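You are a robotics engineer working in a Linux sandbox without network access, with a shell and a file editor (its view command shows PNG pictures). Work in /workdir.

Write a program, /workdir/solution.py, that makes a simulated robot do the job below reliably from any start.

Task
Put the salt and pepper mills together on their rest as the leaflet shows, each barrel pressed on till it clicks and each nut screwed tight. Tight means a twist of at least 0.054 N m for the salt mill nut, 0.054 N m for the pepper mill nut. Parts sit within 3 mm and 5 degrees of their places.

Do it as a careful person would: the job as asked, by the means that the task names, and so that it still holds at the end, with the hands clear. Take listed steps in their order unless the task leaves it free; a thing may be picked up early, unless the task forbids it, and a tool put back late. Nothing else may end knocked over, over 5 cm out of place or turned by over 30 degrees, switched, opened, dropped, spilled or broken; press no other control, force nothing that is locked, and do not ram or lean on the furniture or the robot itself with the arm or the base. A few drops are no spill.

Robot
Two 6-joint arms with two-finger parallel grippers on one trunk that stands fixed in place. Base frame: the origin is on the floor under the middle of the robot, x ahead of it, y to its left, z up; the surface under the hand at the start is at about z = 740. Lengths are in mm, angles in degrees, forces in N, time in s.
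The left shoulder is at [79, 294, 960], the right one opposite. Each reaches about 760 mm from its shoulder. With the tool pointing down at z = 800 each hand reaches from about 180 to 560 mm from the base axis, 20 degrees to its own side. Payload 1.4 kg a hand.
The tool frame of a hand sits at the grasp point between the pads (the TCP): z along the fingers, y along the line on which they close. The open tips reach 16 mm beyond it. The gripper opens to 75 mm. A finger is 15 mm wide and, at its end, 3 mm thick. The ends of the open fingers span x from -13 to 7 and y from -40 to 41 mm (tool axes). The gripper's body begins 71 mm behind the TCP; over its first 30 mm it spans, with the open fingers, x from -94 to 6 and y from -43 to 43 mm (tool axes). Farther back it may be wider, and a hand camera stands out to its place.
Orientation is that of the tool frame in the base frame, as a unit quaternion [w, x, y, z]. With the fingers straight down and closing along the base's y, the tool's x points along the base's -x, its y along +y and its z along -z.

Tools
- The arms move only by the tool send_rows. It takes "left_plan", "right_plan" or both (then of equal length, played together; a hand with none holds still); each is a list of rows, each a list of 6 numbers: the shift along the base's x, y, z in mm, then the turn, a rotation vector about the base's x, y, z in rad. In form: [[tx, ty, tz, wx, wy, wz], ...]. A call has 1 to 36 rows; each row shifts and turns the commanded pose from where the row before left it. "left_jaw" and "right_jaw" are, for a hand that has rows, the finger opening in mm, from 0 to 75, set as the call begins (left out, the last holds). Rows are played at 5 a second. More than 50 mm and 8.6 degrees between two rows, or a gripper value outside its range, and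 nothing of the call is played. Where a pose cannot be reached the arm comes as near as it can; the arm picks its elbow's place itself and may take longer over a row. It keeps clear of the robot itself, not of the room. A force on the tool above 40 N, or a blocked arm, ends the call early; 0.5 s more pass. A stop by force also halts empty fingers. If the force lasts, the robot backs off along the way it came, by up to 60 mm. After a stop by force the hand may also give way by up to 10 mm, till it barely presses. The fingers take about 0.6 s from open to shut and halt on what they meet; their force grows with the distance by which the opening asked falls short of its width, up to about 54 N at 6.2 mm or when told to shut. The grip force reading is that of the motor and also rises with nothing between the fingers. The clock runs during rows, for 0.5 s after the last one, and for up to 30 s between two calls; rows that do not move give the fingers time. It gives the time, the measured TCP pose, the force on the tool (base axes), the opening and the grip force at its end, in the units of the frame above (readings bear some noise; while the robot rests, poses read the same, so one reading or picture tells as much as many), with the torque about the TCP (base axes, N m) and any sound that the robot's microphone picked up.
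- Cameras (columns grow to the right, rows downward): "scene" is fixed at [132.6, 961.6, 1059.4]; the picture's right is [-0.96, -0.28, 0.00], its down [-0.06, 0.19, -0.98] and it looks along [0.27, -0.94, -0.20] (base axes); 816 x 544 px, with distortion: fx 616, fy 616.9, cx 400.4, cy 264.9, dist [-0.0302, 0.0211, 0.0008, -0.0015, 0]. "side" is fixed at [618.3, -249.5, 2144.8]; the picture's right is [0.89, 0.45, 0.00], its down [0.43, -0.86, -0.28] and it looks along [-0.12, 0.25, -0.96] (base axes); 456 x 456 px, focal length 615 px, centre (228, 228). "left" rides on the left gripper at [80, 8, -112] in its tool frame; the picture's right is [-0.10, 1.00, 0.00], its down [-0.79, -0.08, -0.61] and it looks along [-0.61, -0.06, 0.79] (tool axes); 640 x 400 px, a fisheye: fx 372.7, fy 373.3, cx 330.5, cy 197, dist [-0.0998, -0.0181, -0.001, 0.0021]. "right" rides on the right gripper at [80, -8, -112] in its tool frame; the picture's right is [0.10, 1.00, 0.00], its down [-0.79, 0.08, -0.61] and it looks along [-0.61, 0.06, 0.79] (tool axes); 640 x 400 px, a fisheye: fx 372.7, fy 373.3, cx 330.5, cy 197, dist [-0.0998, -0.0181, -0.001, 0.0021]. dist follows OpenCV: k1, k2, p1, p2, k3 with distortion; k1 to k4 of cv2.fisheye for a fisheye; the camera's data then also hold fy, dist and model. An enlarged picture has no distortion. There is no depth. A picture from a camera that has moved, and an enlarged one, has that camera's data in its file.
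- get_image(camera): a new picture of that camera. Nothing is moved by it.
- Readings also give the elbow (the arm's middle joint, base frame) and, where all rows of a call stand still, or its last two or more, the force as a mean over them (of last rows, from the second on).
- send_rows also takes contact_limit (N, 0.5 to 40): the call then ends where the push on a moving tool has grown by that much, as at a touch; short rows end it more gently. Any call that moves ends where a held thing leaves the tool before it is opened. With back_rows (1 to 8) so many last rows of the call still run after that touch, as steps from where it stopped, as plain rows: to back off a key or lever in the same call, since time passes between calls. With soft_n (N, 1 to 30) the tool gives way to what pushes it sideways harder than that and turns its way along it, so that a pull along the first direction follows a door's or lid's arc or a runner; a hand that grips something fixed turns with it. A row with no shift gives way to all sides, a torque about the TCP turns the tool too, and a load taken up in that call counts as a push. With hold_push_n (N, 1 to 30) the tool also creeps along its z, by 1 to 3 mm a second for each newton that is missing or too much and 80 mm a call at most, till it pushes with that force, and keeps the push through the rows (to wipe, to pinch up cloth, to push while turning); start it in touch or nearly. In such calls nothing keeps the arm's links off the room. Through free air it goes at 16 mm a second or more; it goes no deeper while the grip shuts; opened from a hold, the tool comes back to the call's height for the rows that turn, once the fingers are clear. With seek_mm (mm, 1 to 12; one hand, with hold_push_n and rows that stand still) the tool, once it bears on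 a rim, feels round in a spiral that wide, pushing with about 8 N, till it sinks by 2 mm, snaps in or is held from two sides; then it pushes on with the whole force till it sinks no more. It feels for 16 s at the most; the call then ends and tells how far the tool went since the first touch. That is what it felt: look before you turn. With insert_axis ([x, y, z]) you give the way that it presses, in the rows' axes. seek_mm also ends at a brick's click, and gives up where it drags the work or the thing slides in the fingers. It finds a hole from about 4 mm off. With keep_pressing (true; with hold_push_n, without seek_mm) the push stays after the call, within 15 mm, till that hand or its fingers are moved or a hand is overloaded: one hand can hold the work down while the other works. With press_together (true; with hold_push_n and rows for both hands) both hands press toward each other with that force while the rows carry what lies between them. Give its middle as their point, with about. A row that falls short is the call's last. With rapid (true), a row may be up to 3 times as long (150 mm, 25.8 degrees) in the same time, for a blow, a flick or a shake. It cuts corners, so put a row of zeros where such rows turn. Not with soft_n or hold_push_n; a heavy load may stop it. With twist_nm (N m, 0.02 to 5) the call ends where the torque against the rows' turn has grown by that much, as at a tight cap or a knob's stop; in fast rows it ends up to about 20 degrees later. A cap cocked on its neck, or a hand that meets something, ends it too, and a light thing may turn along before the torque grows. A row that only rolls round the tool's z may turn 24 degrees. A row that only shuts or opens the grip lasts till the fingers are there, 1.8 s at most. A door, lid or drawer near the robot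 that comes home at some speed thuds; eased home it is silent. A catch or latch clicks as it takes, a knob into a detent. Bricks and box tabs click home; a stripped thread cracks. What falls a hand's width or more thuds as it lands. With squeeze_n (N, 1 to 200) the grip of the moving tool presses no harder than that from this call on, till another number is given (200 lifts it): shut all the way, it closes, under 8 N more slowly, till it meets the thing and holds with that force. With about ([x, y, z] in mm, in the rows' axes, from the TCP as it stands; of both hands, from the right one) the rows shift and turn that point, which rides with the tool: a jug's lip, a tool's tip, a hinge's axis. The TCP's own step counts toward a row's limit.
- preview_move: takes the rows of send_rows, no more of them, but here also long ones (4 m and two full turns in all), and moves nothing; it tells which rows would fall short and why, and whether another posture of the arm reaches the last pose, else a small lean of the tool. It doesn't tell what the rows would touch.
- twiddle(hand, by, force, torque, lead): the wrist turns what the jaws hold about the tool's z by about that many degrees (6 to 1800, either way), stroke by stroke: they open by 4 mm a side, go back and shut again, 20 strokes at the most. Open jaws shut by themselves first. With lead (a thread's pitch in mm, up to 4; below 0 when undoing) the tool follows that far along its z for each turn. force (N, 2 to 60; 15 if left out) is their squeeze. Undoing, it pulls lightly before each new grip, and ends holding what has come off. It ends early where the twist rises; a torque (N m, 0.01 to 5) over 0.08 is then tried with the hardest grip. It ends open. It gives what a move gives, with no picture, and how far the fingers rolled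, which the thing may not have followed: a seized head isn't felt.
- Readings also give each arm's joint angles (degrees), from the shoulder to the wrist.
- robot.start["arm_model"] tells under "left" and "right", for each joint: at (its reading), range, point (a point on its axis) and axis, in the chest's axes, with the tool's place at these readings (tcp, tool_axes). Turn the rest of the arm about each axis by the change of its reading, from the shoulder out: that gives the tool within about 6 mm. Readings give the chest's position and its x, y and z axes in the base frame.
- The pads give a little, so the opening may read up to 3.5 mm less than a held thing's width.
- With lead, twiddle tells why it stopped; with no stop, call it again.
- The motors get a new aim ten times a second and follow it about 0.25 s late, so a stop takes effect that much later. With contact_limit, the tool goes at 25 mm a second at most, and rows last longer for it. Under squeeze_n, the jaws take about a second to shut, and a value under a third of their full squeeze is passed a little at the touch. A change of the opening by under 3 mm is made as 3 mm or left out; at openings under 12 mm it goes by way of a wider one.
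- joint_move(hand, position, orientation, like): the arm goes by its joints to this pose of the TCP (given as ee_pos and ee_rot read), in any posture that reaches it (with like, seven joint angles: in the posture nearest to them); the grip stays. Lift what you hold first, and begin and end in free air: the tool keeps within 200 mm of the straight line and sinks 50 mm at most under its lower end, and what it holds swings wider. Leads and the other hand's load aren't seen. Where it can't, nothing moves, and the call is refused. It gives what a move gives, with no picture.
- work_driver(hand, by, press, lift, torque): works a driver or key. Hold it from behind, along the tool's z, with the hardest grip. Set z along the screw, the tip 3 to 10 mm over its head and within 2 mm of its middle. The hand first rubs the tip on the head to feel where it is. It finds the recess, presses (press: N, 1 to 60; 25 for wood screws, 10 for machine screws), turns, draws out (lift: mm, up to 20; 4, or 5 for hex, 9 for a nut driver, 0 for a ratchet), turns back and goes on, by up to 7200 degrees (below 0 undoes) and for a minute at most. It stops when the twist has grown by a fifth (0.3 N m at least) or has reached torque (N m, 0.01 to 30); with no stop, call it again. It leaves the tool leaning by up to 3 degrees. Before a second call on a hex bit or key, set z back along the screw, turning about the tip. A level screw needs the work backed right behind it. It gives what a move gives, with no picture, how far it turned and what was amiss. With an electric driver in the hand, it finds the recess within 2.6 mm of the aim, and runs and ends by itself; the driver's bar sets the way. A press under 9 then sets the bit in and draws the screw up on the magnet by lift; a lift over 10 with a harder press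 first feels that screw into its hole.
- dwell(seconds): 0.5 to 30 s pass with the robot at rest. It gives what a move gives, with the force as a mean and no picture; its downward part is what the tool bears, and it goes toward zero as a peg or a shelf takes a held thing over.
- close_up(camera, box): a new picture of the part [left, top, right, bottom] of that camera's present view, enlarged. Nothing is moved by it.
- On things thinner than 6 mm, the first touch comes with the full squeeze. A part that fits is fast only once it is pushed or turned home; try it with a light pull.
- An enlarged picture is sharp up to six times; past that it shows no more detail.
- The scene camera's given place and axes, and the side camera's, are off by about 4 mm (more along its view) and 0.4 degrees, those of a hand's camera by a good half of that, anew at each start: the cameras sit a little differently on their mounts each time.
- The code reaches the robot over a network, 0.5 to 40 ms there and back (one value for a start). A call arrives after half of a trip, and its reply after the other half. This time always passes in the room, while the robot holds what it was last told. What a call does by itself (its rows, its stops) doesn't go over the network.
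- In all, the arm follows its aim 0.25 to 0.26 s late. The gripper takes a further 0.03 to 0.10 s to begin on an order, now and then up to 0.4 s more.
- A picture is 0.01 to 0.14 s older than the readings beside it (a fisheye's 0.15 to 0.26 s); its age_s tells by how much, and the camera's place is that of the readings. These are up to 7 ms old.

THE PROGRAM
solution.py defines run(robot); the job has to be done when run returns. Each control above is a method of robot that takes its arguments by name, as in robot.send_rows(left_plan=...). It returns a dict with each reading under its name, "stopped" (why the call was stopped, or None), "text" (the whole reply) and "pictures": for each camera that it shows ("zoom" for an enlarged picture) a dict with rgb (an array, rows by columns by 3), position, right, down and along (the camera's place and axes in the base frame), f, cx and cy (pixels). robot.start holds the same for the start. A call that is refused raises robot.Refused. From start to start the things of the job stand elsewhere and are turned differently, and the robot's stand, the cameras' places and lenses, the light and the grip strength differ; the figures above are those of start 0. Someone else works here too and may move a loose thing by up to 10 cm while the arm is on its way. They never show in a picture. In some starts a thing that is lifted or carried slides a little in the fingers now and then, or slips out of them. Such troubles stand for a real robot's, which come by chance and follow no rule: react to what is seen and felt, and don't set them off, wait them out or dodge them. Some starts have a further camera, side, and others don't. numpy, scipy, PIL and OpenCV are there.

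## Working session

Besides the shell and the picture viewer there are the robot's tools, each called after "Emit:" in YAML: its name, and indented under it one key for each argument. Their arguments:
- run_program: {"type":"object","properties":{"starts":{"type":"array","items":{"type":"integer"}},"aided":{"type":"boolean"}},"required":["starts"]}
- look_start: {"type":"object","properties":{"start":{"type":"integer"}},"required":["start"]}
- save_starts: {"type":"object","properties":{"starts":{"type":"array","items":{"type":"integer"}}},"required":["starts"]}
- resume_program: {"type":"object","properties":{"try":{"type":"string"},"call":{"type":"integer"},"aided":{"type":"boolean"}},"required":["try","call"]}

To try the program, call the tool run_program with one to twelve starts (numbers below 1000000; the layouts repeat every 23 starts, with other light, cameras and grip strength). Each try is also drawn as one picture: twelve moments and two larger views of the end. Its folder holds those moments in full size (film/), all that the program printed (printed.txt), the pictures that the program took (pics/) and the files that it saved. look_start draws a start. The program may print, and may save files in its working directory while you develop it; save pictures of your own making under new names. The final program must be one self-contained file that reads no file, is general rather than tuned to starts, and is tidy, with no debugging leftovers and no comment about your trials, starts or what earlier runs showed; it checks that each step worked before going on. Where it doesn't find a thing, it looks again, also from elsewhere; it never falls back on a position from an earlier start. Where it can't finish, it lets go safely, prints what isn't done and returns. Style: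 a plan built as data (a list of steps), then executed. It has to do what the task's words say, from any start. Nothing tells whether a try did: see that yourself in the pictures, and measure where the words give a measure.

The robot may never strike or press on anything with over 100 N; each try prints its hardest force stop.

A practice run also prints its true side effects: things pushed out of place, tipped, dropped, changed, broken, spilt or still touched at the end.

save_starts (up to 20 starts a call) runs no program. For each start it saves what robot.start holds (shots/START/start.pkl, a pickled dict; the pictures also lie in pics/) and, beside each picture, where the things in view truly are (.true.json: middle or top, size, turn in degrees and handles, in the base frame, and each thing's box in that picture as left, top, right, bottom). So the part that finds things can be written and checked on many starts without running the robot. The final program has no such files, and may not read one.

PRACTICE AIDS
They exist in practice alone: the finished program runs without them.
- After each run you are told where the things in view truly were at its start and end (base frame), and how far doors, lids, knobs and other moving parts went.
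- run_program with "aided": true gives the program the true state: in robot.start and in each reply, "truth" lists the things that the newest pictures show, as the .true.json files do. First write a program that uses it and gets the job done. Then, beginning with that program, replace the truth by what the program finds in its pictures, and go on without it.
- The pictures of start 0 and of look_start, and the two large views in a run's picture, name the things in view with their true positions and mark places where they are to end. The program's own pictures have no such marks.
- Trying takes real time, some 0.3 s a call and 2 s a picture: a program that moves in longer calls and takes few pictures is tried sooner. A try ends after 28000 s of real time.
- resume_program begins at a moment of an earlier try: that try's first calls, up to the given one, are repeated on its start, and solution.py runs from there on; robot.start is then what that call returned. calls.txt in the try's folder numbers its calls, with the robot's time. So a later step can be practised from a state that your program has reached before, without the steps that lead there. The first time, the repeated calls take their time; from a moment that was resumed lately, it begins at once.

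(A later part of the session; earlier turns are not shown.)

```bash
cd /workdir && cat m/h_job.py
```

```text
from g_planner import *


# ---------------------------------------------------------------- the work

SURVEY = [(x, y, pitch) for y, order in ((120, 1), (370, -1))
          for x, pitch in ((280, -10), (390, 2), (470, 15), (500, 28))[::order]]
LOOK_ABOVE = 22
LAG, TOUCH = 3.5, 3.0
FIRST_STROKE, NUT_JAW, OVER_NUT = 90 * DEG, 42, 22
TIGHT, SURE_TWIST = 54, 130
ATTEMPTS = 10


class Mill:
    def __init__(self, name, x):
        self.name, self.recess = name, shift(x, 9.5, 13)
        self.parts, self.presses = {}, 0
        self.clicked = self.latched = self.snug = self.tight = False


class Job:
    def __init__(self, robot):
        belief = Belief()
        self.arms = [Arm(robot, belief, side) for side in ('right', 'left')]
        self.scene = Scene(belief, self.arms)
        self.planner = Planner(self.scene, self.arms)
        self.mills = {'salt': Mill('salt', -50), 'pepper': Mill('pepper', 50)}
        self.calibrated = self.looked_over = False

    @property
    def rest(self):
        return self.scene.of_kind('rest')[0]

    # -- getting about

    def other(self, arm):
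        return self.arms[arm is self.arms[0]]

    def travel(self, arm, T, jaw=None):
        """Goes to the pose once the other arm is out of the way."""
        other = self.other(arm)
        if not other.parked and not other.held:
            try:
                self.park(other)
            except NoPath:
                self.park(arm)
                self.park(other)
        self.go(arm, T, jaw)

    def go(self, arm, T, jaw=None):
        """Goes to the pose, and only there sets the fingers."""
        new_jaw = jaw is not None and abs(min(jaw, 75) - arm.jaw) > 1
        arm.move(self.planner.route(arm, T, arm.opening), still=0 if new_jaw else 2)
        if new_jaw:
            arm.hold(3, jaw=jaw)
        arm.rebase(0.5)

    def park(self, arm):
        self.go(arm, parking(arm.side))
        arm.parked = True

    # -- finding the things

    def sees(self, arm, thing):
        """Looks at a thing, and farther round if it is not just where it is believed to be."""
        if self.scene.look(arm, thing) != [False]:
            return True
        around = np.concatenate([thing.corners + 25 * step for step in np.r_[np.eye(3), -np.eye(3)]])
        return self.scene.look(arm, thing, frame=around, doubt=3) == [True]

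    def see(self, arm, thing):
        """Looks at a thing that has to be there. If it is gone, it or what it stands in is lost."""
        if self.sees(arm, thing):
            return
        if thing is not arm.held:
            carried_off = isinstance(thing.parent, Thing) and thing.parent.kind == 'holder' and not self.sees(arm, thing.parent)
            self.lose(thing.parent if carried_off else thing)
        raise Trouble(f'the {thing.kind} is not where it should be')

    def lose(self, thing):
        self.unseat(thing)
        self.scene.lose(thing)

    def survey_poses(self):
        views = []
        for arm, (x, y, pitch) in itertools.product(self.arms, SURVEY):
            back, lean = grid([0, 15, 30], [0, 4, 8, 12]).T
            poses = shift(x - back, -y * SIDES[arm.side], 970) @ tool_turn(0, (pitch + lean) * DEG)
            views.append((arm, poses[arm.reaches(poses).argmax()]))
        return views

    def view_of(self, point, distance, aside=0.0):
        """The arm and its pose that see the point best, from this far aside of straight on."""
        options = []
        for arm in self.arms:
            bearing = np.arctan2(*(point - shoulder(arm.side))[1::-1])
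            cost, T = self.planner.vantage(arm, point, distance, bearing + aside, 15 * DEG)
            options.append((cost + arm.parked, arm, T))
        return min(options, key=lambda option: option[0])[1:]

    def views_round(self, place):
        """Views of the table that begin with the place and then spread from it."""
        place = np.r_[place[:2], TABLE]
        spots = grid([300, 480, 660], np.arange(-440, 441, 220), [TABLE])
        yield self.view_of(place, 340)
        yield self.view_of(place, 340, 50 * DEG * np.sign(place[1]))
        for aside in (0, -45 * DEG):
            for spot in sorted(spots, key=lambda spot: np.linalg.norm(spot - place)):
                yield self.view_of(spot, 360, aside * np.sign(spot[1] + 1))

    def seek(self, thing):
        """Finds a lost thing again: in the mill over which it was lost, or else on the table."""
        last = thing.centre
        for mill in self.mills.values():
            if thing.kind in PARTS and thing.kind not in mill.parts and self.on_mill(mill, last):
                self.scene.add(thing.kind, None, thing.pose, thing.doubt, thing.doubt)
                self.seat(mill, thing)
                arm, T = self.view_of(thing.centre, 200)
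                self.travel(arm, T, 75)
                if self.sees(arm, thing) and max(thing.supports, default=0) > 0.5:
                    return
                self.lose(thing)
        restings = [(thing.kind, resting) for resting in thing.shape.restings]
        for count, (arm, T) in enumerate(self.views_round(last)):
            self.travel(arm, T, 75)
            self.scene.scan(arm, restings, 0.55 if count < 17 else 0.42)
            if thing not in self.scene.lost:
                thing.doubt = thing.doubt + thing.shape.round * spread(3, 3, 3, 4, 4, 0)
                return
        raise Hopeless(f'the {thing.kind} cannot be found again')

    def has_rest(self):
        return bool(self.scene.of_kind('rest'))

    def find_rest(self):
        for arm in self.arms:
            self.go(arm, shift(300, -300 * SIDES[arm.side], 980) @ tool_turn(0, 0), 75)
            self.scene.see_fingers(arm)
        near_first = sorted(self.survey_poses(), key=lambda view: (abs(view[1][1, 3]), abs(view[1][0, 3] - 380) // 60))
        for arm, T in itertools.chain(near_first, self.views_round(np.array([450, 0]))):
            self.travel(arm, T)
            self.scene.scan(arm, [('rest', np.eye(4))], 0.6)
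            if self.has_rest():
                return
        raise Hopeless('the rest is not found')

    def calibrate(self):
        """Each hand looks at the rest from three sides, which shows how its arm truly stands."""
        for arm in sorted(self.arms, key=lambda arm: arm.parked):
            bearing = np.arctan2(*(self.rest.centre - shoulder(arm.side))[1::-1])
            for yaw, pitch in ((-35, 20), (0, 0), (35, 20)):
                self.travel(arm, self.planner.vantage(arm, self.rest.centre, 330, bearing + yaw * DEG, pitch * DEG)[1])
                self.see(arm, self.rest)
            self.scene.see_fingers(arm)
        self.calibrated = True

    def missing(self):
        """The kinds of which too few are known beyond doubt."""
        return [kind for kind, count in COUNTS.items()
                if sum(max(thing.supports, default=0) > (kind != 'shaft') * 0.55 for thing in self.scene.of_kind(kind)) < count]

    def find_parts(self):
        for arm, T in sorted(self.survey_poses(), key=lambda view: view[0].parked):
            self.travel(arm, T)
            self.scene.scan(arm, USUAL_RESTINGS)
        for arm, T in itertools.islice(self.views_round(np.array([450, 0])), 2, None):
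            if not self.missing():
                break
            self.travel(arm, T)
            self.scene.scan(arm, [(kind, resting) for kind in self.missing() for resting in SHAPES[kind].restings])
        note('things', self)
        for kind, count in COUNTS.items():
            found = sorted(self.scene.of_kind(kind), key=lambda thing: -np.mean(thing.supports or [0]))
            if len(found) < count:
                raise Hopeless(f'a {kind} is not found')
            self.scene.decoys += found[count:]
        self.scene.things = [thing for thing in self.scene.things if thing not in self.scene.decoys]
        self.planner.take_stock()
        self.scene.sorting = False

    def choose_part(self, mill, kind):
        """The part of this kind that belongs to the mill: the paler one is the salt mill's."""
        pair = sorted(self.scene.of_kind(kind), key=lambda thing: thing.tone)
        free = [thing for thing in pair if all(thing is not other.parts.get(kind) for other in self.mills.values())]
        return mill.parts.get(kind) or free[-1 if mill.name == 'salt' else 0]

    # -- taking and setting down

    def come_down_on(self, arm, part, grasp):
        """Puts the open fingers round the part; False if that has to be planned anew."""
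        planned = part.keyed_pose @ grasp
        self.travel(arm, shift(z=HOVER) @ planned, PARTS[part.kind].width + (22 if part.kind == 'barrel' else 16))
        self.see(arm, part)
        turn = part.key if part.kind == 'ring' else heading(inverse(part.pose) @ planned @ inverse(grasp))
        grasp = spin(2, turn) @ grasp
        change = step_between(planned, part.pose @ grasp)
        if np.linalg.norm(change[:3]) > 6 or np.linalg.norm(change[3:]) > 8 * DEG:
            return False
        arm.glide(shift(z=14) @ part.pose @ grasp)
        arm.rebase()
        self.see(arm, part)
        arm.glide(shift(z=3) @ part.pose @ grasp, 6)
        arm.rebase()
        arm.play([arm.joints(part.pose @ grasp)])
        arm.settle(part.pose @ grasp)
        return True

    def grip(self, arm, part):
        arm.hold(6, jaw=0, squeeze_n=32)
        note('grip', arm, part)
        if not arm.has(part):
            self.lose(part)
            raise Trouble(f'the {part.kind} is not between the fingers')
        self.unseat(part)
        part.hang_on(arm.hand)
        at_pads = inverse(part.local) @ shift(*GRIP_POINT)
        part.loosen(turned(at_pads, spread(0.5, 3, 0.3, 2, 0.7, 0.7)))
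        for along in (-8, 8):
            part.confine(arm.hand, (at_pads[2, 3] + along) * UP, 1, 0, 0.15)
        part.doubt = turned(at_pads, spread(2.5, 0.3, 2.5, 1, 5, 1)) + spread(0, 0, 10 * (part.kind == 'shaft'), 0, 0, 0)
        if part.kind == 'shaft' and arm.opening < 6.8:
            part.feel_key(arm.hand.pose[:3, 1])
        arm.held = part

    def lift(self, arm):
        """Raises the held part straight up, till it is clear of what it stood in or on."""
        part = arm.held
        own, others = skins([part]), skins(thing for thing in self.scene.things if thing is not part)
        under = others[cdist(others[:, :2], np.r_[own, [part.centre]][:, :2]).min(1) < 10]
        clear = max(under[:, 2].max(initial=0) + 14, TABLE + 28)
        if own[:, 2].min() < clear:
            T = shift(z=clear - own[:, 2].min()) @ arm.hand.pose
            if arm.reaches(T):
                arm.glide(T, 8)
            else:
                arm.move(self.planner.way_up(arm, arm.hand.pose, T[2, 3], 0), 8)

    def let_go(self, arm):
        arm.relax()
        arm.open(arm.opening + 15)
        arm.held = None

    def lower(self, arm, pose_at, entry, bottom):
        """Lowers the held part, steering it until it is at the entry; True if it meets something above the bottom.

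        pose_at(height) is the part's way. It is counted in heights above the place where the part belongs.
        Where the part stays behind, the hand pushes rather than asks for more, since a soft arm would stray sideways.
        """
        part, pauses, push = arm.held, 0, 0.0
        height = asked = self.height(part, pose_at)
        while height > bottom:
            off = np.linalg.norm((part.pose[:3, 3] - pose_at(height)[:3, 3])[:2])
            far = entry - height > 16 and asked - max(bottom, 0) > 20 and not push
            if push:
                asked = height - LAG
            elif entry + 0.5 < height < entry + 4 and off > 1.1 and pauses < 4:
                pauses += 1
            else:
                asked = max(bottom, 0) + 10 if far else min(asked, height + 1) - (2.5 if height < entry + 9 else 5)
            if far:
                arm.glide(pose_at(asked) @ inverse(part.local), contact_limit=9)
            else:
                arm.play([arm.joints(pose_at(asked) @ inverse(part.local), push, part.local[:3, 3])])
            before, height = height, self.height(part, pose_at)
            note('lower', arm, asked, pose_at(asked) @ inverse(part.local), push)
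            if push >= TOUCH and before - height < 1:
                return True
            if height - asked > LAG - bool(push) and before - height < 1:
                push += 1
            else:
                if (height > entry + 0.5 or far) and not push:
                    arm.rebase(0.6, arm.joints(pose_at(height) @ inverse(part.local)))
                push = 0.0
        return False

    @staticmethod
    def height(part, pose_at):
        return part.pose[2, 3] - pose_at(0)[2, 3]

    def wiggle(self, arm, pose_at, twist):
        """Rubs the held part round on what it has met, turning it to and fro; True if it sinks."""
        part = arm.held
        start = self.height(part, pose_at)
        for size in (0.4, 0.7, 1):
            turns = np.linspace(0, 4 * np.pi, 17)[1:]
            path = [shift(*(5.5 * size * np.array([np.cos(a), np.sin(a)]))) @ pose_at(start - 2) @ spin(2, size * twist * np.sin(a / 2))
                    for a in turns]
            arm.play([arm.joints(T @ inverse(part.local), 1.5, part.local[:3, 3]) for T in [*path, pose_at(start - 2)]])
            note('wiggle', arm, start, self.height(part, pose_at))
            if self.height(part, pose_at) < start - 2:
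                return True
        return False

    def set_down(self, arm, T):
        part = arm.held
        self.travel(arm, shift(z=HOVER) @ T @ inverse(part.local))
        self.sees(arm, part)
        arm.glide(shift(z=12) @ T @ inverse(part.local))
        arm.rebase()
        self.lower(arm, lambda height: shift(z=height) @ T, 5, -1)
        self.let_go(arm)
        T = self.scene.laid(part.kind, part.pose)
        part.reset(None, T, lying(T, 2, 2))
        part.doubt = lying(T, 8, 6)
        if tilt(T) > 0.1:
            part.forget_key()
        arm.glide(shift(z=HOVER) @ arm.hand.pose)
        self.see(arm, part)

    def put_aside(self, arm):
        """Sets the held part down at the free place that is easiest to reach."""
        stops = [stop._replace(onward=np.zeros(len(TURNS))) for stop in self.planner.free_places(arm.held)]
        self.set_down(arm, min((self.planner.best_turn(arm, stop) for stop in stops), key=lambda option: option[0])[2])

    def empty_hands(self, but=None):
        for arm in self.arms:
            if arm.held not in (None, but):
                self.put_aside(arm)

    # -- building the mills

    def seat_pose(self, mill, kind):
        """Where the part belongs, turned as its key asks."""
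        guide = {'ring': 'foot', 'head': 'shaft'}.get(kind)
        T = self.rest.pose @ mill.recess @ shift(z=PARTS[kind].seat)
        return shift(*T[:3, 3]) @ spin(2, heading(mill.parts[guide].keyed_pose) if guide else 0.0)

    def on_mill(self, mill, point):
        return np.linalg.norm((point - self.seat_pose(mill, 'foot')[:3, 3])[:2]) < 40

    def standing(self, mill):
< truncated lines 333-407 >
...s, (None, None)]):
            height = max(self.height(part, lambda _: self.seat_pose(mill, part.kind)), entry + 9)
            self.line_up(arm, watchers, mill, guide, turn, min(top, height))

            def pose_at(height):
                return self.on_axis(mill, part, guide, turn, height)

            bottom = next_entry + 11 if next_guide else slides - 2.5 if part.kind == 'sleeve' else -1
            while self.lower(arm, pose_at, entry, bottom) and self.height(part, pose_at) > slides:
                on_loose_shaft = guide == 'shaft' and 'collar' not in mill.parts and self.height(part, pose_at) > entry - 5
                if on_loose_shaft or not self.wiggle(arm, pose_at, {'ring': 8 * DEG, 'head': 20 * DEG}.get(part.kind, 0)):
                    raise Trouble(f'the {part.kind} is held up {self.height(part, pose_at):.0f} mm above its seat')
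        note('met', arm, self.height(part, pose_at))
        if part.kind == 'nut':
            self.swing(arm, part.pose[:3, 3], arm.hand.pose, FIRST_STROKE, 3)
        mill.clicked |= part.kind == 'barrel' and arm.clicked
        height = self.height(part, pose_at) if part.kind in ('barrel', 'nut') else 0.0
        self.let_go(arm)
        self.seat(mill, part, max(height, 0))
        arm.glide(shift(z=22) @ arm.hand.pose)
        if True not in [self.scene.look(eye, part)[0] for eye in [*watchers, arm]]:
            self.see(arm, part)
        note('seated', self, mill, part)

    def seat(self, mill, part, height=0.0):
        """From now on the part is taken to be in the mill, at this height above its seat."""
        base = mill.parts.get('foot', self.rest)
        local = mill.recess if base is self.rest else shift(z=PARTS[part.kind].seat + height)
        local = local @ spin(2, heading(inverse(base.pose @ local) @ part.pose))
        play = 0.6 if base is self.rest else 0.3
        lean = 0.8 if part.kind == 'shaft' else 4 if part.kind == 'barrel' and not mill.clicked else 2
        part.reset(base, local, spread(play, play, 0.5 + bool(height), 0.4, 0.4, 0))
        part.doubt = spread(play + 0.3, play + 0.3, 2 if part.kind == 'shaft' else 4, lean, lean, 0)
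        mill.parts[part.kind] = part

    def unseat(self, part):
        for mill in self.mills.values():
            if mill.parts.get(part.kind) is part:
                del mill.parts[part.kind]

    def above_seat(self, mill, kind):
        """How far the part was last seen above its seat; infinite if it is not on the mill's axis."""
        if kind not in mill.parts:
            return np.inf
        T = inverse(self.seat_pose(mill, kind)) @ mill.parts[kind].pose
        return T[2, 3] if np.hypot(*T[:2, 3]) < 4.5 and tilt(T) < (12 if kind == 'barrel' else 4.5) * DEG else np.inf

    def is_fitted(self, mill, kind):
        """Whether the part was seen in its place, or the next one has gone on over it."""
        mill, kinds = self.mills[mill], list(PARTS)
        covered = kind in mill.parts and any(later in mill.parts for later in kinds[kinds.index(kind) + 1:])
        return covered or self.above_seat(mill, kind) < (PARTS[kind].slides if kind in ('barrel', 'nut') else 2.4)

    def fit_part(self, mill, kind):
        """Does one leg of a part's way: to the mill, or to a stop where it is taken anew."""
        mill = self.mills[mill]
        part, goal = self.choose_part(mill, kind), self.goal(mill, kind)
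        self.empty_hands(but=part)
        arm = next((arm for arm in self.arms if arm.held), None)
        if arm is None:
            origin = Place(part.keyed_pose, [shift(z=HOVER)], [part.parent] if part.parent else [], None)
            if kind in mill.parts:
                origin = goal._replace(pose=part.keyed_pose)
            arm, grasp = self.planner.plan(part, origin, goal)
            if not self.come_down_on(arm, part, grasp):
                return
            self.grip(arm, part)
        self.lift(arm)
        if not self.sees(arm, part):
            return self.put_aside(arm)
        place, T = self.planner.choose_place(arm, goal)
        if place is goal:
            self.insert(arm, mill, heading(T))
        else:
            self.set_down(arm, T)

    def press_barrel(self, mill):
        """Grips the barrel by its top, sets it upright and pushes it down till it clicks.

        One that clicks in askew is pressed once more; one that will not click is set onto its catches anew.
        """
        mill = self.mills[mill]
        barrel, had_clicked = mill.parts['barrel'], mill.clicked
        self.empty_hands()

        def upright():
            height = 9 if mill.presses % 3 == 2 and not had_clicked else self.above_seat(mill, 'barrel')
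            return self.on_axis(mill, barrel, 'foot', heading(barrel.pose), height)

        arm, grasp = self.planner.presser(barrel, upright(), self.standing(mill))
        if not self.come_down_on(arm, barrel, grasp) or not self.is_fitted(mill.name, 'barrel'):
            return
        arm.hold(6, jaw=0, squeeze_n=200)
        if not arm.has(barrel):
            raise Trouble('the top of the barrel is not between the fingers')
        arm.clicked = False
        try:
            self.press(arm, upright() @ inverse(barrel.pose) @ arm.hand.pose)
        finally:
            mill.presses, mill.clicked, mill.latched = mill.presses + 1, had_clicked or arm.clicked, had_clicked
            self.seat(mill, barrel, 0 if mill.clicked else np.clip(self.above_seat(mill, 'barrel'), 0, 8))
        self.let_go(arm)
        arm.glide(shift(z=HOVER) @ arm.hand.pose)
        self.see(arm, barrel)
        mill.clicked = self.above_seat(mill, 'barrel') < (3.5 if mill.clicked else 1.5)
        mill.latched = mill.clicked and (had_clicked or tilt(barrel.pose) < 1.1 * DEG)
        note('seated', self, mill, barrel)

    @staticmethod
    def press(arm, T):
        """Pushes down from the pose, harder and harder till just after a click, and steers against straying sideways."""
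        arm.glide(T, 3)
        steer = np.zeros(3)
        for push in range(2, 31, 2):
            clicked = arm.clicked
            arm.play([arm.joints(shift(*steer) @ T, push, np.zeros(3))])
            miss, lag = arm.miss(T), np.linalg.norm((arm.sent - arm.hand.pose)[:3, 3])
            note('press', push, miss, tw(step_between(T, arm.hand.pose))[3:], arm.wrench, 'lag', lag.round(), steer[:2])
            astray = np.hypot(*miss[:2])
            if clicked or astray > 7.5 or miss[2] < -16 or lag > 112:
                return
            steer[:2] -= unit(miss[:2]) * max(astray - 1.5, 0)

    @staticmethod
    def swing(arm, centre, T, angle, push):
        """Swings the hand from the pose T clockwise round the upright line through the centre, pushing down."""
        with suppress(Slip):
            arm.move([arm.joints(P, push) for P in swung(centre, np.linspace(0, -angle, 16)) @ T], 44, 1)

    def stroke(self, arm, nut, on_nut, angle, squeeze):
        """Comes down on the nut, turns it and goes back to over it; gives the twist at the end of the turn in N mm."""
        centre = nut.pose[:3, 3]
        T = shift(*centre) @ on_nut
        arm.glide(T, 8)
        arm.settle(T)
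        arm.hold(6, jaw=0, squeeze_n=squeeze)
        if not arm.has(nut):
            raise Trouble('the nut is not between the fingers')
        self.swing(arm, centre, T, angle, 1.5)
        loaded, done = arm.wrench[5], heading(arm.hand.pose @ inverse(T))
        arm.open(NUT_JAW)
        twist = loaded - max(arm.wrench[5], 0)
        note('turned', f'sq {squeeze} by {-done / DEG:.0f} Mz {loaded:.0f} {arm.wrench[5]:.0f}', arm.miss(swung(centre, done) @ T), truth(centre, 4)[-260:] if STATE.get('truth') else '')
        arm.move([arm.joints(P) for P in shift(z=OVER_NUT) @ swung(centre, np.linspace(done, 0, 8)) @ T], 44)
        arm.rebase(0.5)
        return twist

    def run_down_nut(self, mill):
        """Screws the nut down onto the head while the other hand watches the gap close."""
        mill = self.mills[mill]
        head, nut = mill.parts['head'], mill.parts['nut']
        self.clear_hands()
        watcher, view, arm, T, angle = self.planner.two_hands(self.planner.side_views, nut, nut, self.standing(mill), 150 * DEG)
        on_nut = shift(*-nut.pose[:3, 3]) @ T
        self.go(watcher, view, 75)
        self.see(watcher, head)
        self.go(arm, shift(z=OVER_NUT) @ T, NUT_JAW)
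        self.see(arm, nut)
        least, in_vain = np.inf, 0.0
        while True:
            nut.loosen(spread(0.1, 0.1, 0.7, 0.1, 0.1, 0))
            for eye in (watcher, arm):
                seen = self.scene.look(eye, head, nut, doubt=0)
            if seen[1] is False:
                self.see(arm, nut)
            gap = (inverse(head.pose) @ nut.pose)[2, 3] - head.shape.height
            note('gap', round(gap, 2))
            if gap < least - 0.3:
                least, in_vain = gap, 0.0
            if gap < 0.3 or in_vain > 400 * DEG:
                break
            self.stroke(arm, nut, on_nut, angle, 10)
            in_vain += angle
        if gap > 1.5:
            raise Trouble('the nut does not go down')
        mill.snug = True

    def reach_round(self, arm, head, T):
        """Puts the open fingers round the head from the side."""
        on_head = shift(*-head.pose[:3, 3]) @ T
        self.travel(arm, T @ shift(z=-BACK_OFF), 75)
        for back in (22, 0):
            self.see(arm, head)
            T = shift(*head.pose[:3, 3]) @ on_head @ shift(z=-back)
            arm.glide(T, 6)
            arm.rebase()
        arm.settle(T, tolerance=0.8)

    def tighten_nut(self, mill):
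        """One hand holds the head. The other turns the nut till it slips in the fingers, twice, at well over the twist asked for."""
        mill = self.mills[mill]
        head, nut = mill.parts['head'], mill.parts['nut']
        self.clear_hands()
        holder, hold, arm, T, angle = self.planner.two_hands(self.planner.side_grips, head, nut, self.standing(mill), 60 * DEG)
        on_nut = shift(*-nut.pose[:3, 3]) @ T
        self.reach_round(holder, head, hold)
        holder.hold(6, jaw=0, squeeze_n=32)
        if not holder.has(head):
            raise Trouble('the head is not between the fingers')
        mill.parts['foot'].loosen(spread(0.4, 0.4, 0.1, 0.5, 0.5, 0))
        self.go(arm, shift(z=OVER_NUT) @ shift(*nut.pose[:3, 3]) @ on_nut, NUT_JAW)
        self.see(arm, nut)
        squeeze, twists = 24, []
        while not mill.tight and len(twists) < 20:
            twists.append(self.stroke(arm, nut, on_nut, angle, squeeze))
            mill.tight = len(twists) > 1 and min(twists[-2:]) > SURE_TWIST
            if twists[-1] <= SURE_TWIST:
                squeeze = min(squeeze + (9 if twists[-1] > TIGHT else 2), 54)
            self.scene.look(arm, nut, doubt=0)
        self.park(arm)
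        holder.open(75)
        holder.glide(holder.hand.pose @ shift(z=-BACK_OFF))
        mill.parts['foot'].loosen(spread(0.4, 0.4, 0.1, 0.5, 0.5, 0))
        self.see(holder, head)
        note('seated', self, mill, nut)

    def look_over(self):
        """A last look, which shows that both mills still stand as they were built."""
        for mill in self.mills.values():
            arm, T = self.view_of(mill.parts['head'].centre, 260)
            self.travel(arm, T, 75)
            for kind in ('head', 'nut'):
                self.see(arm, mill.parts[kind])
        self.looked_over = True

    # -- troubles

    def recover(self, afresh):
        """Takes the load off the hands, sees what they still hold, and finds again what was lost.

        afresh asks that what is held be put aside, so that it is taken anew.
        """
        for arm in self.arms:
            if not arm.parked:
                arm.relax()
                arm.hold(2)
                if arm.held and not arm.has(arm.held):
                    self.lose(arm.held)
                    arm.held = None
                if arm.held:
                    self.lift(arm)
                elif not arm.jaw:
                    self.let_go(arm)
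        if afresh or self.scene.lost:
            self.empty_hands()
        while self.scene.lost:
            self.seek(self.scene.lost[0])

    def clear_hands(self):
        self.empty_hands()
        lower = min(self.arms, key=lambda arm: arm.hand.pose[2, 3] + 1000 * arm.parked)
        if not lower.parked:
            self.travel(lower, parking(lower.side))
            lower.parked = True

    def undone(self, plan):
        return [step for step in plan if not step.check(self, *step.arguments)]

    def work(self, plan):
        """Works at the first step that is not done, till all are; if one cannot be done, gives the reason."""
        tries, troubles, troubled, reason = Counter(), Counter(), False, None
        while self.undone(plan):
            step = self.undone(plan)[0]
            note('step', self, step, tries[step])
            if not tries[step]:
                reason, self.planner.shunned = 'it did not come out right', []
            tries[step] += 1
            if tries[step] > ATTEMPTS:
                return reason
            try:
                if troubled:
                    self.recover(afresh=troubles[step] % 3 == 2)
                    troubled = False
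                    step = self.undone(plan)[0]
                step.action(self, *step.arguments)
            except Hopeless as end:
                return str(end)
            except Trouble as trouble:
                note('TROUBLE', trouble)
                self.planner.shun_latest()
                reason, troubled = str(trouble), True
                troubles[step] += 1


Step = namedtuple('Step', 'words action check arguments')
FINISHES = {'barrel': [('press home', Job.press_barrel, lambda job, mill: job.mills[mill].latched)],
            'nut': [('screw down', Job.run_down_nut, lambda job, mill: job.mills[mill].snug),
                    ('tighten', Job.tighten_nut, lambda job, mill: job.mills[mill].tight)]}
PLAN = [Step('find the rest', Job.find_rest, Job.has_rest, ()),
        Step('calibrate the arms', Job.calibrate, lambda job: job.calibrated, ()),
        Step('find the parts', Job.find_parts, lambda job: not job.scene.sorting, ())]
for kind, mill in itertools.product(PARTS, ('salt', 'pepper')):
    PLAN.append(Step(f"fit the {mill} mill's {kind}", Job.fit_part, Job.is_fitted, (mill, kind)))
    for verb, action, check in FINISHES.get(kind, []):
        PLAN.append(Step(f"{verb} the {mill} mill's {kind}", action, check, (mill,)))
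PLAN.append(Step('look the mills over', Job.look_over, lambda job: job.looked_over, ()))
PLAN.append(Step('take the hands away', Job.clear_hands, lambda job: all(arm.parked and not arm.held for arm in job.arms), ()))


def run(robot):
    job = Job(robot)
    reason = job.work(PLAN)
    if reason:
        job.work(PLAN[-1:])
        print(f'Stopped because {reason}. Not done:', '; '.join(step.words for step in job.undone(PLAN)))
    else:
        print('Both mills are put together.')
```

```bash
cd /workdir && sed -n 328,412p m/h_job.py
```

```text
    def on_mill(self, mill, point):
        return np.linalg.norm((point - self.seat_pose(mill, 'foot')[:3, 3])[:2]) < 40

    def standing(self, mill):
        return [self.rest, *mill.parts.values()]

    @staticmethod
    def approach(kind):
        """The height above its seat at which the part is brought over the mill."""
        handling = PARTS[kind]
        return LOOK_ABOVE + (handling.entries[0][0] if kind in ('foot', 'shaft') else SHAFT_TIP - handling.seat)

    def goal(self, mill, kind):
        handling, T = PARTS[kind], self.seat_pose(mill, kind)
        onward = np.zeros(len(TURNS))
        motions = shift(z=np.array([0.5, 1]) * (self.approach(kind) + 10 - handling.slides))
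        if kind in ('ring', 'head'):
            onward[np.abs(wrap(BEARINGS[0], SHAPES[kind].key_period)) > 0.01] = np.inf
        if kind == 'foot':
            out = min((T[:3, 3] - shoulder(side) for side in SIDES), key=np.linalg.norm)
            onward = (wrap(BEARINGS[0] - np.arctan2(out[1], out[0]), np.pi) / (40 * DEG)) ** 2
        if kind == 'nut':
            motions = [motions[-1], *swung(T[:3, 3], -FIRST_STROKE * np.array([1 / 3, 2 / 3, 1]))]
        return Place(shift(z=handling.slides) @ T, motions, self.standing(mill), onward)

    def on_axis(self, mill, part, guide, turn, height):
        """The upright pose of the part at a height above its seat, on the axis of the guide."""
        seat = self.seat_pose(mill, part.kind)
        axis = self.rest.pose @ mill.recess if guide == 'rest' else mill.parts[guide].pose
        place = axis[:3, 3] + axis[:3, 2] * (seat[2, 3] + height - axis[2, 3]) / axis[2, 2]
        if part.kind in ('ring', 'head'):
            turn += wrap(heading(seat) - part.key - turn, part.shape.key_period)
        return shift(*place) @ spin(2, turn)

    def watchers(self, arm, point):
        """Brings the idle hand to where it sees the point from the side of the working one, if it can."""
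        idle = self.other(arm)
        bearing = np.arctan2(*(point - shoulder(idle.side))[1::-1])
        cost, T = self.planner.vantage(idle, point, 300, bearing, 40 * DEG, across=point - arm.camera.pose[:3, 3])
        note('watch', idle, cost, T, point, arm)
        if cost > 40:
            return []
        try:
            self.go(idle, T, 75)
        except NoPath:
            return []
        return [idle]

    def line_up(self, arm, watchers, mill, guide, turn, height):
        """Brings the held part over the guide, by pictures that show both."""
        part, below = arm.held, self.rest if guide == 'rest' else mill.parts[guide]
        for _ in range(3):
            around = carry(part.pose, box_corners((-28, -28, -42), (28, 28, min(55, part.shape.height))))
            answers = [self.scene.look(eye, part, below, frame=around) for eye in [arm, *watchers]]
            for thing, seen in zip((part, below), zip(*answers)):
                if False in seen and True not in seen:
                    self.see(arm, thing)
            T = self.on_axis(mill, part, guide, turn, height) @ inverse(part.local)
            note('line_up', arm, T, part)
            miss = step_between(T @ part.local, part.pose)
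            if np.linalg.norm(miss[:2]) < 2.5 and np.linalg.norm(miss[3:]) < 3 * DEG:
                return
            arm.glide(T, 4)
            arm.rebase(0.6)

    def insert(self, arm, mill, turn):
        part = arm.held
        entries, slides = PARTS[part.kind].entries, PARTS[part.kind].slides
        top = self.approach(part.kind)
        self.travel(arm, self.on_axis(mill, part, entries[0][1], turn, top + 6) @ inverse(part.local))
        if part.kind == 'foot':
            self.see(arm, self.rest)
        if part.kind in ('ring', 'barrel'):
            self.line_up(arm, [], mill, 'shaft', turn, top)
            arm.glide(self.on_axis(mill, part, 'foot', turn, entries[0][0] + 16) @ inverse(part.local), contact_limit=9)
            arm.rebase(0.6)
        watchers = self.watchers(arm, part.pose[:3, 3] - 10 * UP)
        arm.clicked = False
        for (entry, guide), (next_entry, next_guide) in itertools.pairwise([*entries, (None, None)]):
            height = max(self.height(part, lambda _: self.seat_pose(mill, part.kind)), entry + 9)
            self.line_up(arm, watchers, mill, guide, turn, min(top, height))

            def pose_at(height):
                return self.on_axis(mill, part, guide, turn, height)
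```

```bash
cd /workdir && cat m/g_planner.py
```

```text
from f_scene import *


# ---------------------------------------------------------------- choosing grasps, places and paths

# Grasps by the lean of the hand and its bearing. The last leans hold the part with the very tips, to reach farther.
USUAL_LEANS, FAR_LEANS = np.r_[-150:151:6, 45:64:6], np.r_[45:61:1.5]
PITCHES, BEARINGS = np.meshgrid(np.r_[USUAL_LEANS, FAR_LEANS] * DEG, np.arange(36) * 10 * DEG, indexing='ij')
SHALLOW = np.repeat([0, 3.5], [len(USUAL_LEANS), len(FAR_LEANS)])[:, None]
GRASPS = tool_turn(BEARINGS, PITCHES) @ shift(*-GRIP_POINT) @ shift(z=-SHALLOW)
TURNS = spin(2, BEARINGS[0])
BODY_HULLS = [PALM_HULL, Hull(box_corners((-75, -30, -190), (-13, 30, -101))), Hull(box_corners((-20, -14, -136), (72, 14, -114)))]
CAMERA_CORNERS = box_corners((-13, -13, -23), (13, 13, 2))
LINK_BALLS = ((2, (-60, 0, 130), 32), (2, (-60, 0, 190), 30), (3, (0, 0, 0), 38), (3, (-55, 0, 74), 40), (3, (0, 0, 74), 38))
SHELF_FRONT, SHELF_TOP = 172, 900
BARE = 0.035
DETOUR = 7.0

BARREL_GRIP, SIDE_GRIP, BACK_OFF = 79, 12, 55

# A place for a part: its pose, the motions that the hand also makes there, the things that the fingers
# may come close to, and what the rest of the way costs for each of the TURNS of the part.
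Place = namedtuple('Place', 'pose motions beside onward')


def grasps(kind):
    """The poses of a hand that holds the part, in the part's axes."""
    return shift(z=np.where(np.abs(PITCHES) < 91 * DEG, *PARTS[kind].grips)) @ GRASPS


def short_of(value, wanted, scale):
    return (np.maximum(wanted - value, 0) / scale) ** 2


def cheapest(turned_costs, place):
    return (turned_costs + place.onward[:, None, None, None]).min(0)


def skins(things):
    return np.concatenate([np.empty((0, 3))] + [carry(thing.pose, thing.shape.skin) for thing in things])


def link_balls(arm, q):
    frames = links(arm.side, q)
    return [(carry(arm.hand.stand() @ frames[k], np.array([centre], float)), radius) for k, centre, radius in LINK_BALLS]


def hand_corners(arm, opening):
    """The corners of the fingers, and those of the rest of the hand."""
    finger = np.concatenate([hull.corners for hull in FINGER_HULLS]) + [0, opening / 2, 0]
    body = [hull.corners for hull in BODY_HULLS] + [carry(arm.camera.local, CAMERA_CORNERS)]
    return np.r_[finger, finger * [1, -1, 1]], np.concatenate(body)


def wires(hulls, step):
    """Points on the lines between the corners of each hull, one for each cell of this size."""
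    lines = [polyline(ends, step / 3).points for corners in hulls for ends in itertools.combinations(corners, 2)]
    points = np.concatenate([*hulls, *lines])
    return points[np.unique(np.round(points / step), axis=0, return_index=True)[1]]


FINGER_WIRES = wires([hull.corners * [1, sign, 1] + [0, 30 * sign, 0] for hull in FINGER_HULLS for sign in (1, -1)], 14)
BODY_WIRES = wires([hull.corners + 10 * np.sign(hull.corners - hull.corners.mean(0)) for hull in BODY_HULLS], 20)
BALL = unit(np.delete(grid(*[[-1, 0, 1]] * 3), 13, axis=0))


def gaps(arm, T, q, opening, points, off_fingers=True):
    """For each pose, the least distance from the arm to the points; off_fingers marks those that count for the fingers."""
    local = carry(inverse(T), points)
    near = ((local - [-10, 0, -85]) ** 2).sum(-1) < 150 ** 2
    X = local[near]
    beside = np.c_[X[:, 0], np.abs(X[:, 1]) - opening / 2, X[:, 2]]
    to_fingers = np.where(np.broadcast_to(off_fingers, near.shape)[near], np.minimum(*(hull.distance(beside) for hull in FINGER_HULLS)), 99)
    to_body = [hull.distance(X) for hull in BODY_HULLS + [Hull(carry(arm.camera.local, CAMERA_CORNERS))]]
    gap = np.full(near.shape, 50.0)
    gap[near] = np.min([to_fingers] + to_body, axis=0)
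    gap, high = gap.min(1, initial=50), points[points[:, 2] > TABLE + 45]
    for centres, radius in link_balls(arm, q):
        gap = np.minimum(gap, cdist(centres[:, 0], high).min(1, initial=999) - radius)
    return gap


class Planner:
    def __init__(self, scene, arms):
        self.scene, self.arms = scene, arms
        self.floor, self.span = 920.0, (-450.0, 450.0)
        self.strangers = np.empty((0, 3))
        self.latest, self.shunned = [], []

    def shun_latest(self):
        """Makes postures like that of the latest route's end dearer, since they led to trouble."""
        self.shunned += self.latest

    def take_stock(self):
        """Opens the space over the table once all parts are found, and notes what else stands there."""
        known, busy = skins(self.scene.things), self.scene.busy
        busy[cdist(TABLE_CELLS[:, :2], known[:, :2]).min(1) < 28] = 0
        cells = TABLE_CELLS[np.isfinite(busy) & (busy > BARE) & (TABLE_CELLS[:, :2] % 20 == 0).all(1)]
        self.strangers = np.concatenate([cells + height * UP for height in (20, 60)])
        self.floor, self.span = TABLE, (min(-450, known[:, 1].min() - 70), max(450, known[:, 1].max() + 70))

    def obstacles(self, arm, now=False):
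        """The things, and points on the other arm: where it is now, or else where it will be."""
        other = next(other for other in self.arms if other is not arm)
        T = other.hand.pose if now or other.held else other.station
        points = [carry(T, np.r_[FINGER_WIRES, BODY_WIRES, carry(other.camera.local, CAMERA_CORNERS)])]
        points += [centre + radius * BALL for centre, radius in link_balls(other, other.hand.readings_for(T)[0])]
        return [thing for thing in self.scene.things if thing is not arm.held], np.concatenate(points)

    def clearance(self, arm, T, q, opening, beside=(), absent=(), now=False):
        """For each pose, the least distance to any thing, the table or the limits of the free space."""
        things, other_arm = self.obstacles(arm, now)
        far = np.r_[skins(thing for thing in things if thing not in [*beside, *absent]), other_arm]
        points = np.r_[far, skins(thing for thing in things if thing in beside and thing not in absent)]
        gap = gaps(arm, T, q, opening, points, np.arange(len(points)) < len(far))
        fingers, body = (carry(T, corners) for corners in hand_corners(arm, opening))
        x, y, z = np.moveaxis(np.concatenate([fingers + 7 * UP, body], 1), -1, 0)
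        limits = [z - self.floor, np.maximum(x - SHELF_FRONT, z - SHELF_TOP), y - self.span[0], self.span[1] - y]
        return np.minimum(gap, np.min(limits, axis=(0, 2)))

    def strain(self, arm, T, opening, beside=(), absent=(), sight=None):
        """A cost for each pose of the hand, infinite where it cannot go; sight is a point that it should see."""
        q, room = arm.hand.readings_for(T)
        cost = np.full(len(T), np.inf)
        able = np.flatnonzero((room > 2 * DEG) & (carry(T, np.concatenate(hand_corners(arm, opening)))[..., 2].min(1) > self.floor - 5))
        if not len(able):
            return cost
        gap = self.clearance(arm, T[able], q[able], opening, beside, absent)
        able, gap = able[gap > 1.5], gap[gap > 1.5]
        T, q = T[able], q[able]
        cost[able] = short_of(room[able], 12 * DEG, 5 * DEG) + short_of(gap, 16, 4.5) + (q[:, 5] / 2.2) ** 2 + (q[:, 4] - np.pi / 2) ** 2
        cost[able] += 2 * (gaps(arm, T, q, opening, self.strangers, False) < 8)
        for posture in (posture for other, posture in self.shunned if other is arm):
            cost[able] += 4 * np.exp(-((q - posture) ** 2).sum(1) / (28 * DEG) ** 2)
        if sight is not None:
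            things, other_arm = self.obstacles(arm)
            points = np.r_[skins(thing for thing in things if thing not in [*beside, *absent]), other_arm]
            eyes = (T @ arm.camera.local)[:, :3, 3]
            for part in (0.2, 0.4, 0.55, 0.7, 0.82):
                cost[able] += 1.4 * (cdist(eyes + part * (sight - eyes), points).min(1, initial=99) < 15)
        return cost

    def strain_at(self, arm, part, place, T):
        """The cost of each pose of a hand that takes the part from the place or brings it there."""
        opening = min(75, PARTS[part.kind].width + 14)
        cost = self.strain(arm, T, opening, [part, *place.beside], [part], carry(place.pose, part.shape.centre[None])[0])
        for motion in place.motions:
            able = np.isfinite(cost)
            cost[able] = np.maximum(cost[able], self.strain(arm, motion @ T[able], opening, [part, *place.beside], [part]))
        return cost + ((np.arccos(np.clip(-T[:, 2, 2], -1, 1)) - 20 * DEG) / (35 * DEG)) ** 2

    def grasp_costs(self, part, place):
        """The cost of each grasp by each arm, with the part at the place."""
        T = (place.pose @ grasps(part.kind)).reshape(-1, 4, 4)
        costs = np.full((2, len(T)), np.inf)
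        sound = np.isfinite(self.grasp_faults(part)).ravel()
        costs[:, sound] = [self.strain_at(arm, part, place, T[sound]) for arm in self.arms]
        return costs.reshape(2, *PITCHES.shape)

    @staticmethod
    def grasp_faults(part):
        """The cost of each grasp as such: the part has to stay off the palm and in sight, and its lugs off the pads."""
        held = inverse(grasps(part.kind)[:, 0])
        gap = np.min([hull.distance(carry(held, part.shape.skin)).min(1) for hull in BODY_HULLS], axis=0)
        bottom = held[:, :3, 3] - camera_mount('left')[:3, 3]
        cost = np.where(gap > 5, short_of(np.arctan2(-bottom[:, 0], bottom[:, 2]), 14 * DEG, 4 * DEG), np.inf)[:, None] + 2 * SHALLOW + 0 * BEARINGS
        if part.kind == 'ring':
            aside = np.abs(wrap(BEARINGS, np.pi))
            cost = cost + np.where(aside < 45 * DEG, (aside / (35 * DEG)) ** 2, 2 * DETOUR)
        return cost

    def free_places(self, part):
        """Places on the bare table where the part can be set down on its way."""
        others = skins(thing for thing in self.scene.things if thing is not part)
        taken = np.r_[others, TABLE_CELLS[self.scene.busy > BARE]]
        room = cKDTree(taken[:, :2]).query(TABLE_CELLS[:, :2])[0]
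        upright, places = part.kind != 'shaft', []
        lying_down = part.kind in ('shaft', 'barrel') or tilt(part.pose) > 25 * DEG
        for resting in part.shape.restings[:upright] + [T for T in part.shape.restings if lying_down and abs(T[2, 2]) < 0.1]:
            wide = np.hypot(*carry(resting, part.shape.skin)[:, :2].T).max()
            for wish in ((330, 0), (450, 0), (560, 0), (330, 200), (330, -200), (470, 230), (470, -230)):
                merit = np.where(room > wide + 14, 1.5 * np.minimum(room, 80) - np.linalg.norm(TABLE_CELLS[:, :2] - wish, axis=1), -np.inf)
                for bearing in np.array([-45, 0, 45] if tilt(resting) > 0.1 else [0]) * DEG:
                    if np.isfinite(merit.max()):
                        T = shift(*TABLE_CELLS[merit.argmax()]) @ spin(2, bearing) @ resting
                        places.append(Place(T, [shift(z=HOVER)], [], None))
        return places

    def turned_costs(self, part, place):
        """The cost of each grasp by each arm, for each of the TURNS of the part at the place."""
        costs = self.grasp_costs(part, place).astype(np.float32)
        return np.stack([np.roll(costs, -k, axis=-1) for k in range(len(TURNS))])

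    def detours(self, part, goal):
        """The stops where the part may be taken anew, and for each grasp what the way on from it then costs."""
        faults, stops = self.grasp_faults(part), self.free_places(part)
        onward, tables = cheapest(self.turned_costs(part, goal), goal), [self.turned_costs(part, stop) for stop in stops]
        for _ in range(3):
            stops = [stop._replace(onward=(costs + faults + onward).min((1, 2, 3)) + DETOUR) for stop, costs in zip(stops, tables)]
            onward = np.min([onward] + [cheapest(costs, stop) for stop, costs in zip(stops, tables)], axis=0)
        return stops, onward

    def plan(self, part, origin, goal):
        """The arm and the grasp for the next leg of the part's way to the goal."""
        first = self.grasp_costs(part, origin) + self.grasp_faults(part)
        total = first + cheapest(self.turned_costs(part, goal), goal)
        if total.min() > DETOUR + 5:
            total = first + self.detours(part, goal)[1]
        if not np.isfinite(total.min()):
            raise Trouble(f'no way is found to bring the {part.kind} to its place')
        which, *grasp = np.unravel_index(total.argmin(), total.shape)
        note('plan', part, self.arms[which], grasp, first[which][tuple(grasp)], total.min())
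        return self.arms[which], grasps(part.kind)[tuple(grasp)]

    def best_turn(self, arm, place):
        """The least cost of going on by way of the place with the part as it sits in the hand, and its pose there."""
        part = arm.held
        poses = place.pose @ TURNS @ spin(2, -part.key)
        costs, able = place.onward.astype(float), np.isfinite(place.onward)
        if able.any():
            costs[able] += self.strain_at(arm, part, place, poses[able] @ inverse(part.local))
        return costs.min(), place, poses[costs.argmin()]

    def choose_place(self, arm, goal):
        """Where the held part goes next, to the goal or to a stop, and its pose there."""
        options = [self.best_turn(arm, goal)]
        if options[0][0] > DETOUR + 5:
            options += [self.best_turn(arm, stop) for stop in self.detours(arm.held, goal)[0]]
        cost, place, T = min(options, key=lambda option: option[0])
        note('place', cost, place is goal, T[:3, 3])
        if not np.isfinite(cost):
            raise Trouble(f'the {arm.held.kind} cannot be brought anywhere as it is held')
        return place, T

    def presser(self, barrel, upright, beside):
        """The arm and the grasp, by the barrel's top, that give way least when they push it down.

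        The pads hold it upright only along the line on which they close, so that should be the way it leans.
        """
        options = shift(z=BARREL_GRIP) @ tool_turn(*grid(BEARINGS[0], np.arange(-6, 55, 6) * DEG).T)
        unheld = np.cross((upright @ options)[:, :3, 1], barrel.pose[:3, 2])[:, 2]
        best = (np.inf, None, None)
        for arm in self.arms:
            places = (upright, barrel.pose, shift(z=HOVER) @ barrel.pose)
            costs = np.max([self.strain(arm, T @ options, 75, beside, sight=barrel.centre) for T in places], axis=0)
            for k in np.flatnonzero(np.isfinite(costs)):
                give = (rises(arm.side, arm.hand.readings_for(upright @ options[k])[0], GRIP_POINT) ** 2 / STIFFNESS).sum()
                best = min(best, (costs[k] + 3 * give + (unheld[k] / (2 * DEG)) ** 2, arm, options[k]), key=lambda option: option[0])
        if best[1] is None:
            raise Trouble('no hand reaches the top of the barrel')
        return best[1:]

    def stroke(self, arm, nut, beside, longest):
        """The merit, the first pose and the angle of the longest easy stroke in which the arm turns the nut clockwise."""
        place = Place(shift(*nut.pose[:3, 3]), [shift(z=25)], beside, None)
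        usable = np.isfinite(self.grasp_faults(nut)[:, 0]) & (np.abs(PITCHES[:, 0] - 15 * DEG) < 40 * DEG) & (SHALLOW[:, 0] == 0)
        T = place.pose @ grasps('nut')[usable]
        costs = self.strain_at(arm, nut, place, T.reshape(-1, 4, 4)).reshape(T.shape[:2]) + self.grasp_faults(nut)[usable]
        steps = np.arange(round(longest / (10 * DEG)) + 1)
        merits = (steps[:, None, None] - 2 * np.maximum.accumulate([np.roll(costs, k, axis=-1) for k in steps]))[3:]
        count, *grasp = np.unravel_index(merits.argmax(), merits.shape)
        return merits.max(), T[tuple(grasp)], (count + 3) * 10 * DEG

    def side_grips(self, arm, head, beside):
        """The easiest poses, with their costs, in which the arm holds the head from the side."""
        yaws, pitches = np.meshgrid(BEARINGS[0, ::2], np.arange(60, 103, 6) * DEG, indexing='ij')
        T = shift(*head.pose[:3, 3] + SIDE_GRIP * UP) @ tool_turn(yaws, pitches) @ shift(*-GRIP_POINT)
        costs = np.maximum(*(self.strain(arm, T.reshape(-1, 4, 4) @ shift(z=-back), 75, beside) for back in (0, BACK_OFF)))
        costs = costs.reshape(yaws.shape) + ((pitches - 92 * DEG) / (18 * DEG)) ** 2
        return [(costs[k].min(), T[k, costs[k].argmin()]) for k in np.argsort(costs.min(1))[:6]]

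    def side_views(self, arm, nut, _):
        """Poses, with their costs, from which the arm sees the nut from the side."""
        bearing = np.arctan2(*(nut.centre - shoulder(arm.side))[1::-1])
        return [self.vantage(arm, nut.pose[:3, 3], 310, bearing + aside * DEG, 50 * DEG) for aside in (-35, 0, 35)]

    def two_hands(self, stations, part, nut, beside, longest):
        """The arm that helps, with its pose, and the arm that turns the nut, with its first pose and its stroke.

        stations gives the poses in which an arm can help at the part.
        """
        options = []
        for helper, turner in (self.arms, self.arms[::-1]):
            for cost, helper.station in stations(helper, part, beside):
                if np.isfinite(cost):
                    merit, T, angle = self.stroke(turner, nut, beside, longest)
                    options.append((merit - 2 * cost, helper, helper.station, turner, T, angle))
            helper.station = parking(helper.side)
        merit, *choice = max(options, key=lambda option: option[0], default=[-np.inf])
        if not np.isfinite(merit):
            raise Hopeless('the hands cannot work at the nut together')
        note('stroke', choice, merit)
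        return choice

    def vantage(self, arm, point, distance, yaw, pitch, across=None):
        """The cost and the pose of a hand whose camera sees the point from about this distance and direction.

        With across, another camera's line of sight, it looks across that line rather than along the yaw.
        """
        options = grid(np.arange(-125, 126, 12.5) * DEG, np.arange(-18, 55, 8) * DEG, distance + np.array([0, 50, 110, 180]))
        ahead = arm.camera.local[:3, 3] + options[:, 2:] * [-np.sin(23 * DEG), 0, np.cos(23 * DEG)]
        T = shift(*point) @ tool_turn(options[:, 0], options[:, 1]) @ shift(*-ahead.T)
        cost = (((options - [yaw, pitch, distance]) / [25 * DEG if across is None else np.pi, 15 * DEG, 70]) ** 2).sum(1)
        if across is not None:
            cost += (unit(point - (T @ arm.camera.local)[:, :3, 3]) @ unit(across) / 0.35) ** 2
        cost += self.strain(arm, T, 75, sight=point)
        able = np.isfinite(cost)
        if able.any():
            cost[able] += short_of(self.clearance(arm, T[able], arm.hand.readings_for(T[able])[0], 75), 30 if across is None else 48, 8)
        return cost.min(), T[cost.argmin()]

    @staticmethod
    def way_up(arm, T, level, back):
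        """Joint angles that draw the hand back along its fingers and raise it to the level, drawing in and leaning no more than it must."""
        q, room = arm.hand.readings_for(T @ shift(z=-back))
        T, corners = (T @ shift(z=-back), [q]) if back and room > 0 else (T, [])
        inward = unit((shoulder(arm.side) - T[:3, 3]) * [1, 1, 0])
        options = grid(np.arange(-40, 241, 20.0), np.arange(0, 51, 10) * DEG)
        options = options[np.argsort(np.abs(options[:, 0]) + 150 * options[:, 1])]
        poses = shift(*(T[:3, 3] + options[:, :1] * inward).T)
        poses[:, :3, :3] = Rotation.from_rotvec(options[:, 1:] * np.cross(UP, inward)).as_matrix() @ T[:3, :3]
        for rise in np.linspace(0, level - T[2, 3], max(0, int((level - T[2, 3]) / 45) + 2))[1:] if level > T[2, 3] else []:
            q, room = arm.hand.readings_for(shift(z=rise) @ poses)
            corners.append(q[(room > 4 * DEG).argmax()])
        return corners

    def route(self, arm, goal, opening):
        """The corners of a joint path to the goal that keeps well clear of everything."""
        options, self.latest = [], [(arm, arm.hand.readings_for(goal)[0])]
        for level, back in [(830, 0), (890, 0), *itertools.product((0, 945, 1000, 1055), (0, 30, 100))]:
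            corners = [*self.way_up(arm, arm.hand.pose, level, back), *self.way_up(arm, goal, level, back)[::-1], arm.joints(goal)]
            q = np.r_[[arm.hand.q], paced(arm.side, np.array([arm.hand.q, *corners]), 14)]
            bends = np.linspace(arm.hand.bend(q[0]), arm.hand.bend(q[-1]), len(q))
            T = arm.hand.stand() @ forward(arm.side, q + bends)
            gap = self.clearance(arm, T, q, opening, now=True)
            if arm.held:
                things, other_arm = self.obstacles(arm, now=True)
                held, shape = T @ arm.held.local, arm.held.shape
                gap = np.minimum(gap, shape.distance(carry(inverse(held), np.r_[skins(things), other_arm])).min(1))
                gap = np.minimum(gap, carry(held, shape.skin)[..., 2].min(1) - TABLE)
            ends = [gap[k] + 0.3 * np.linalg.norm(T[:, :3, 3] - T[k, :3, 3], axis=1) for k in (0, -1)]
            shortfall = (np.minimum(np.minimum(*ends), 28) - gap).max()
            if gap.min() > min(3, gap[0] - 2.5, gap[-1] - 2.5):
                crossing = (gaps(arm, T, q, opening, self.strangers) < 20).mean()
                options.append((len(q) / 25 + (max(shortfall, 0) / 5) ** 2 + 8 * crossing, corners))
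        if not options:
            raise NoPath(f'no free path is found for the {arm.side} arm')
        return min(options, key=lambda option: option[0])[1]
```

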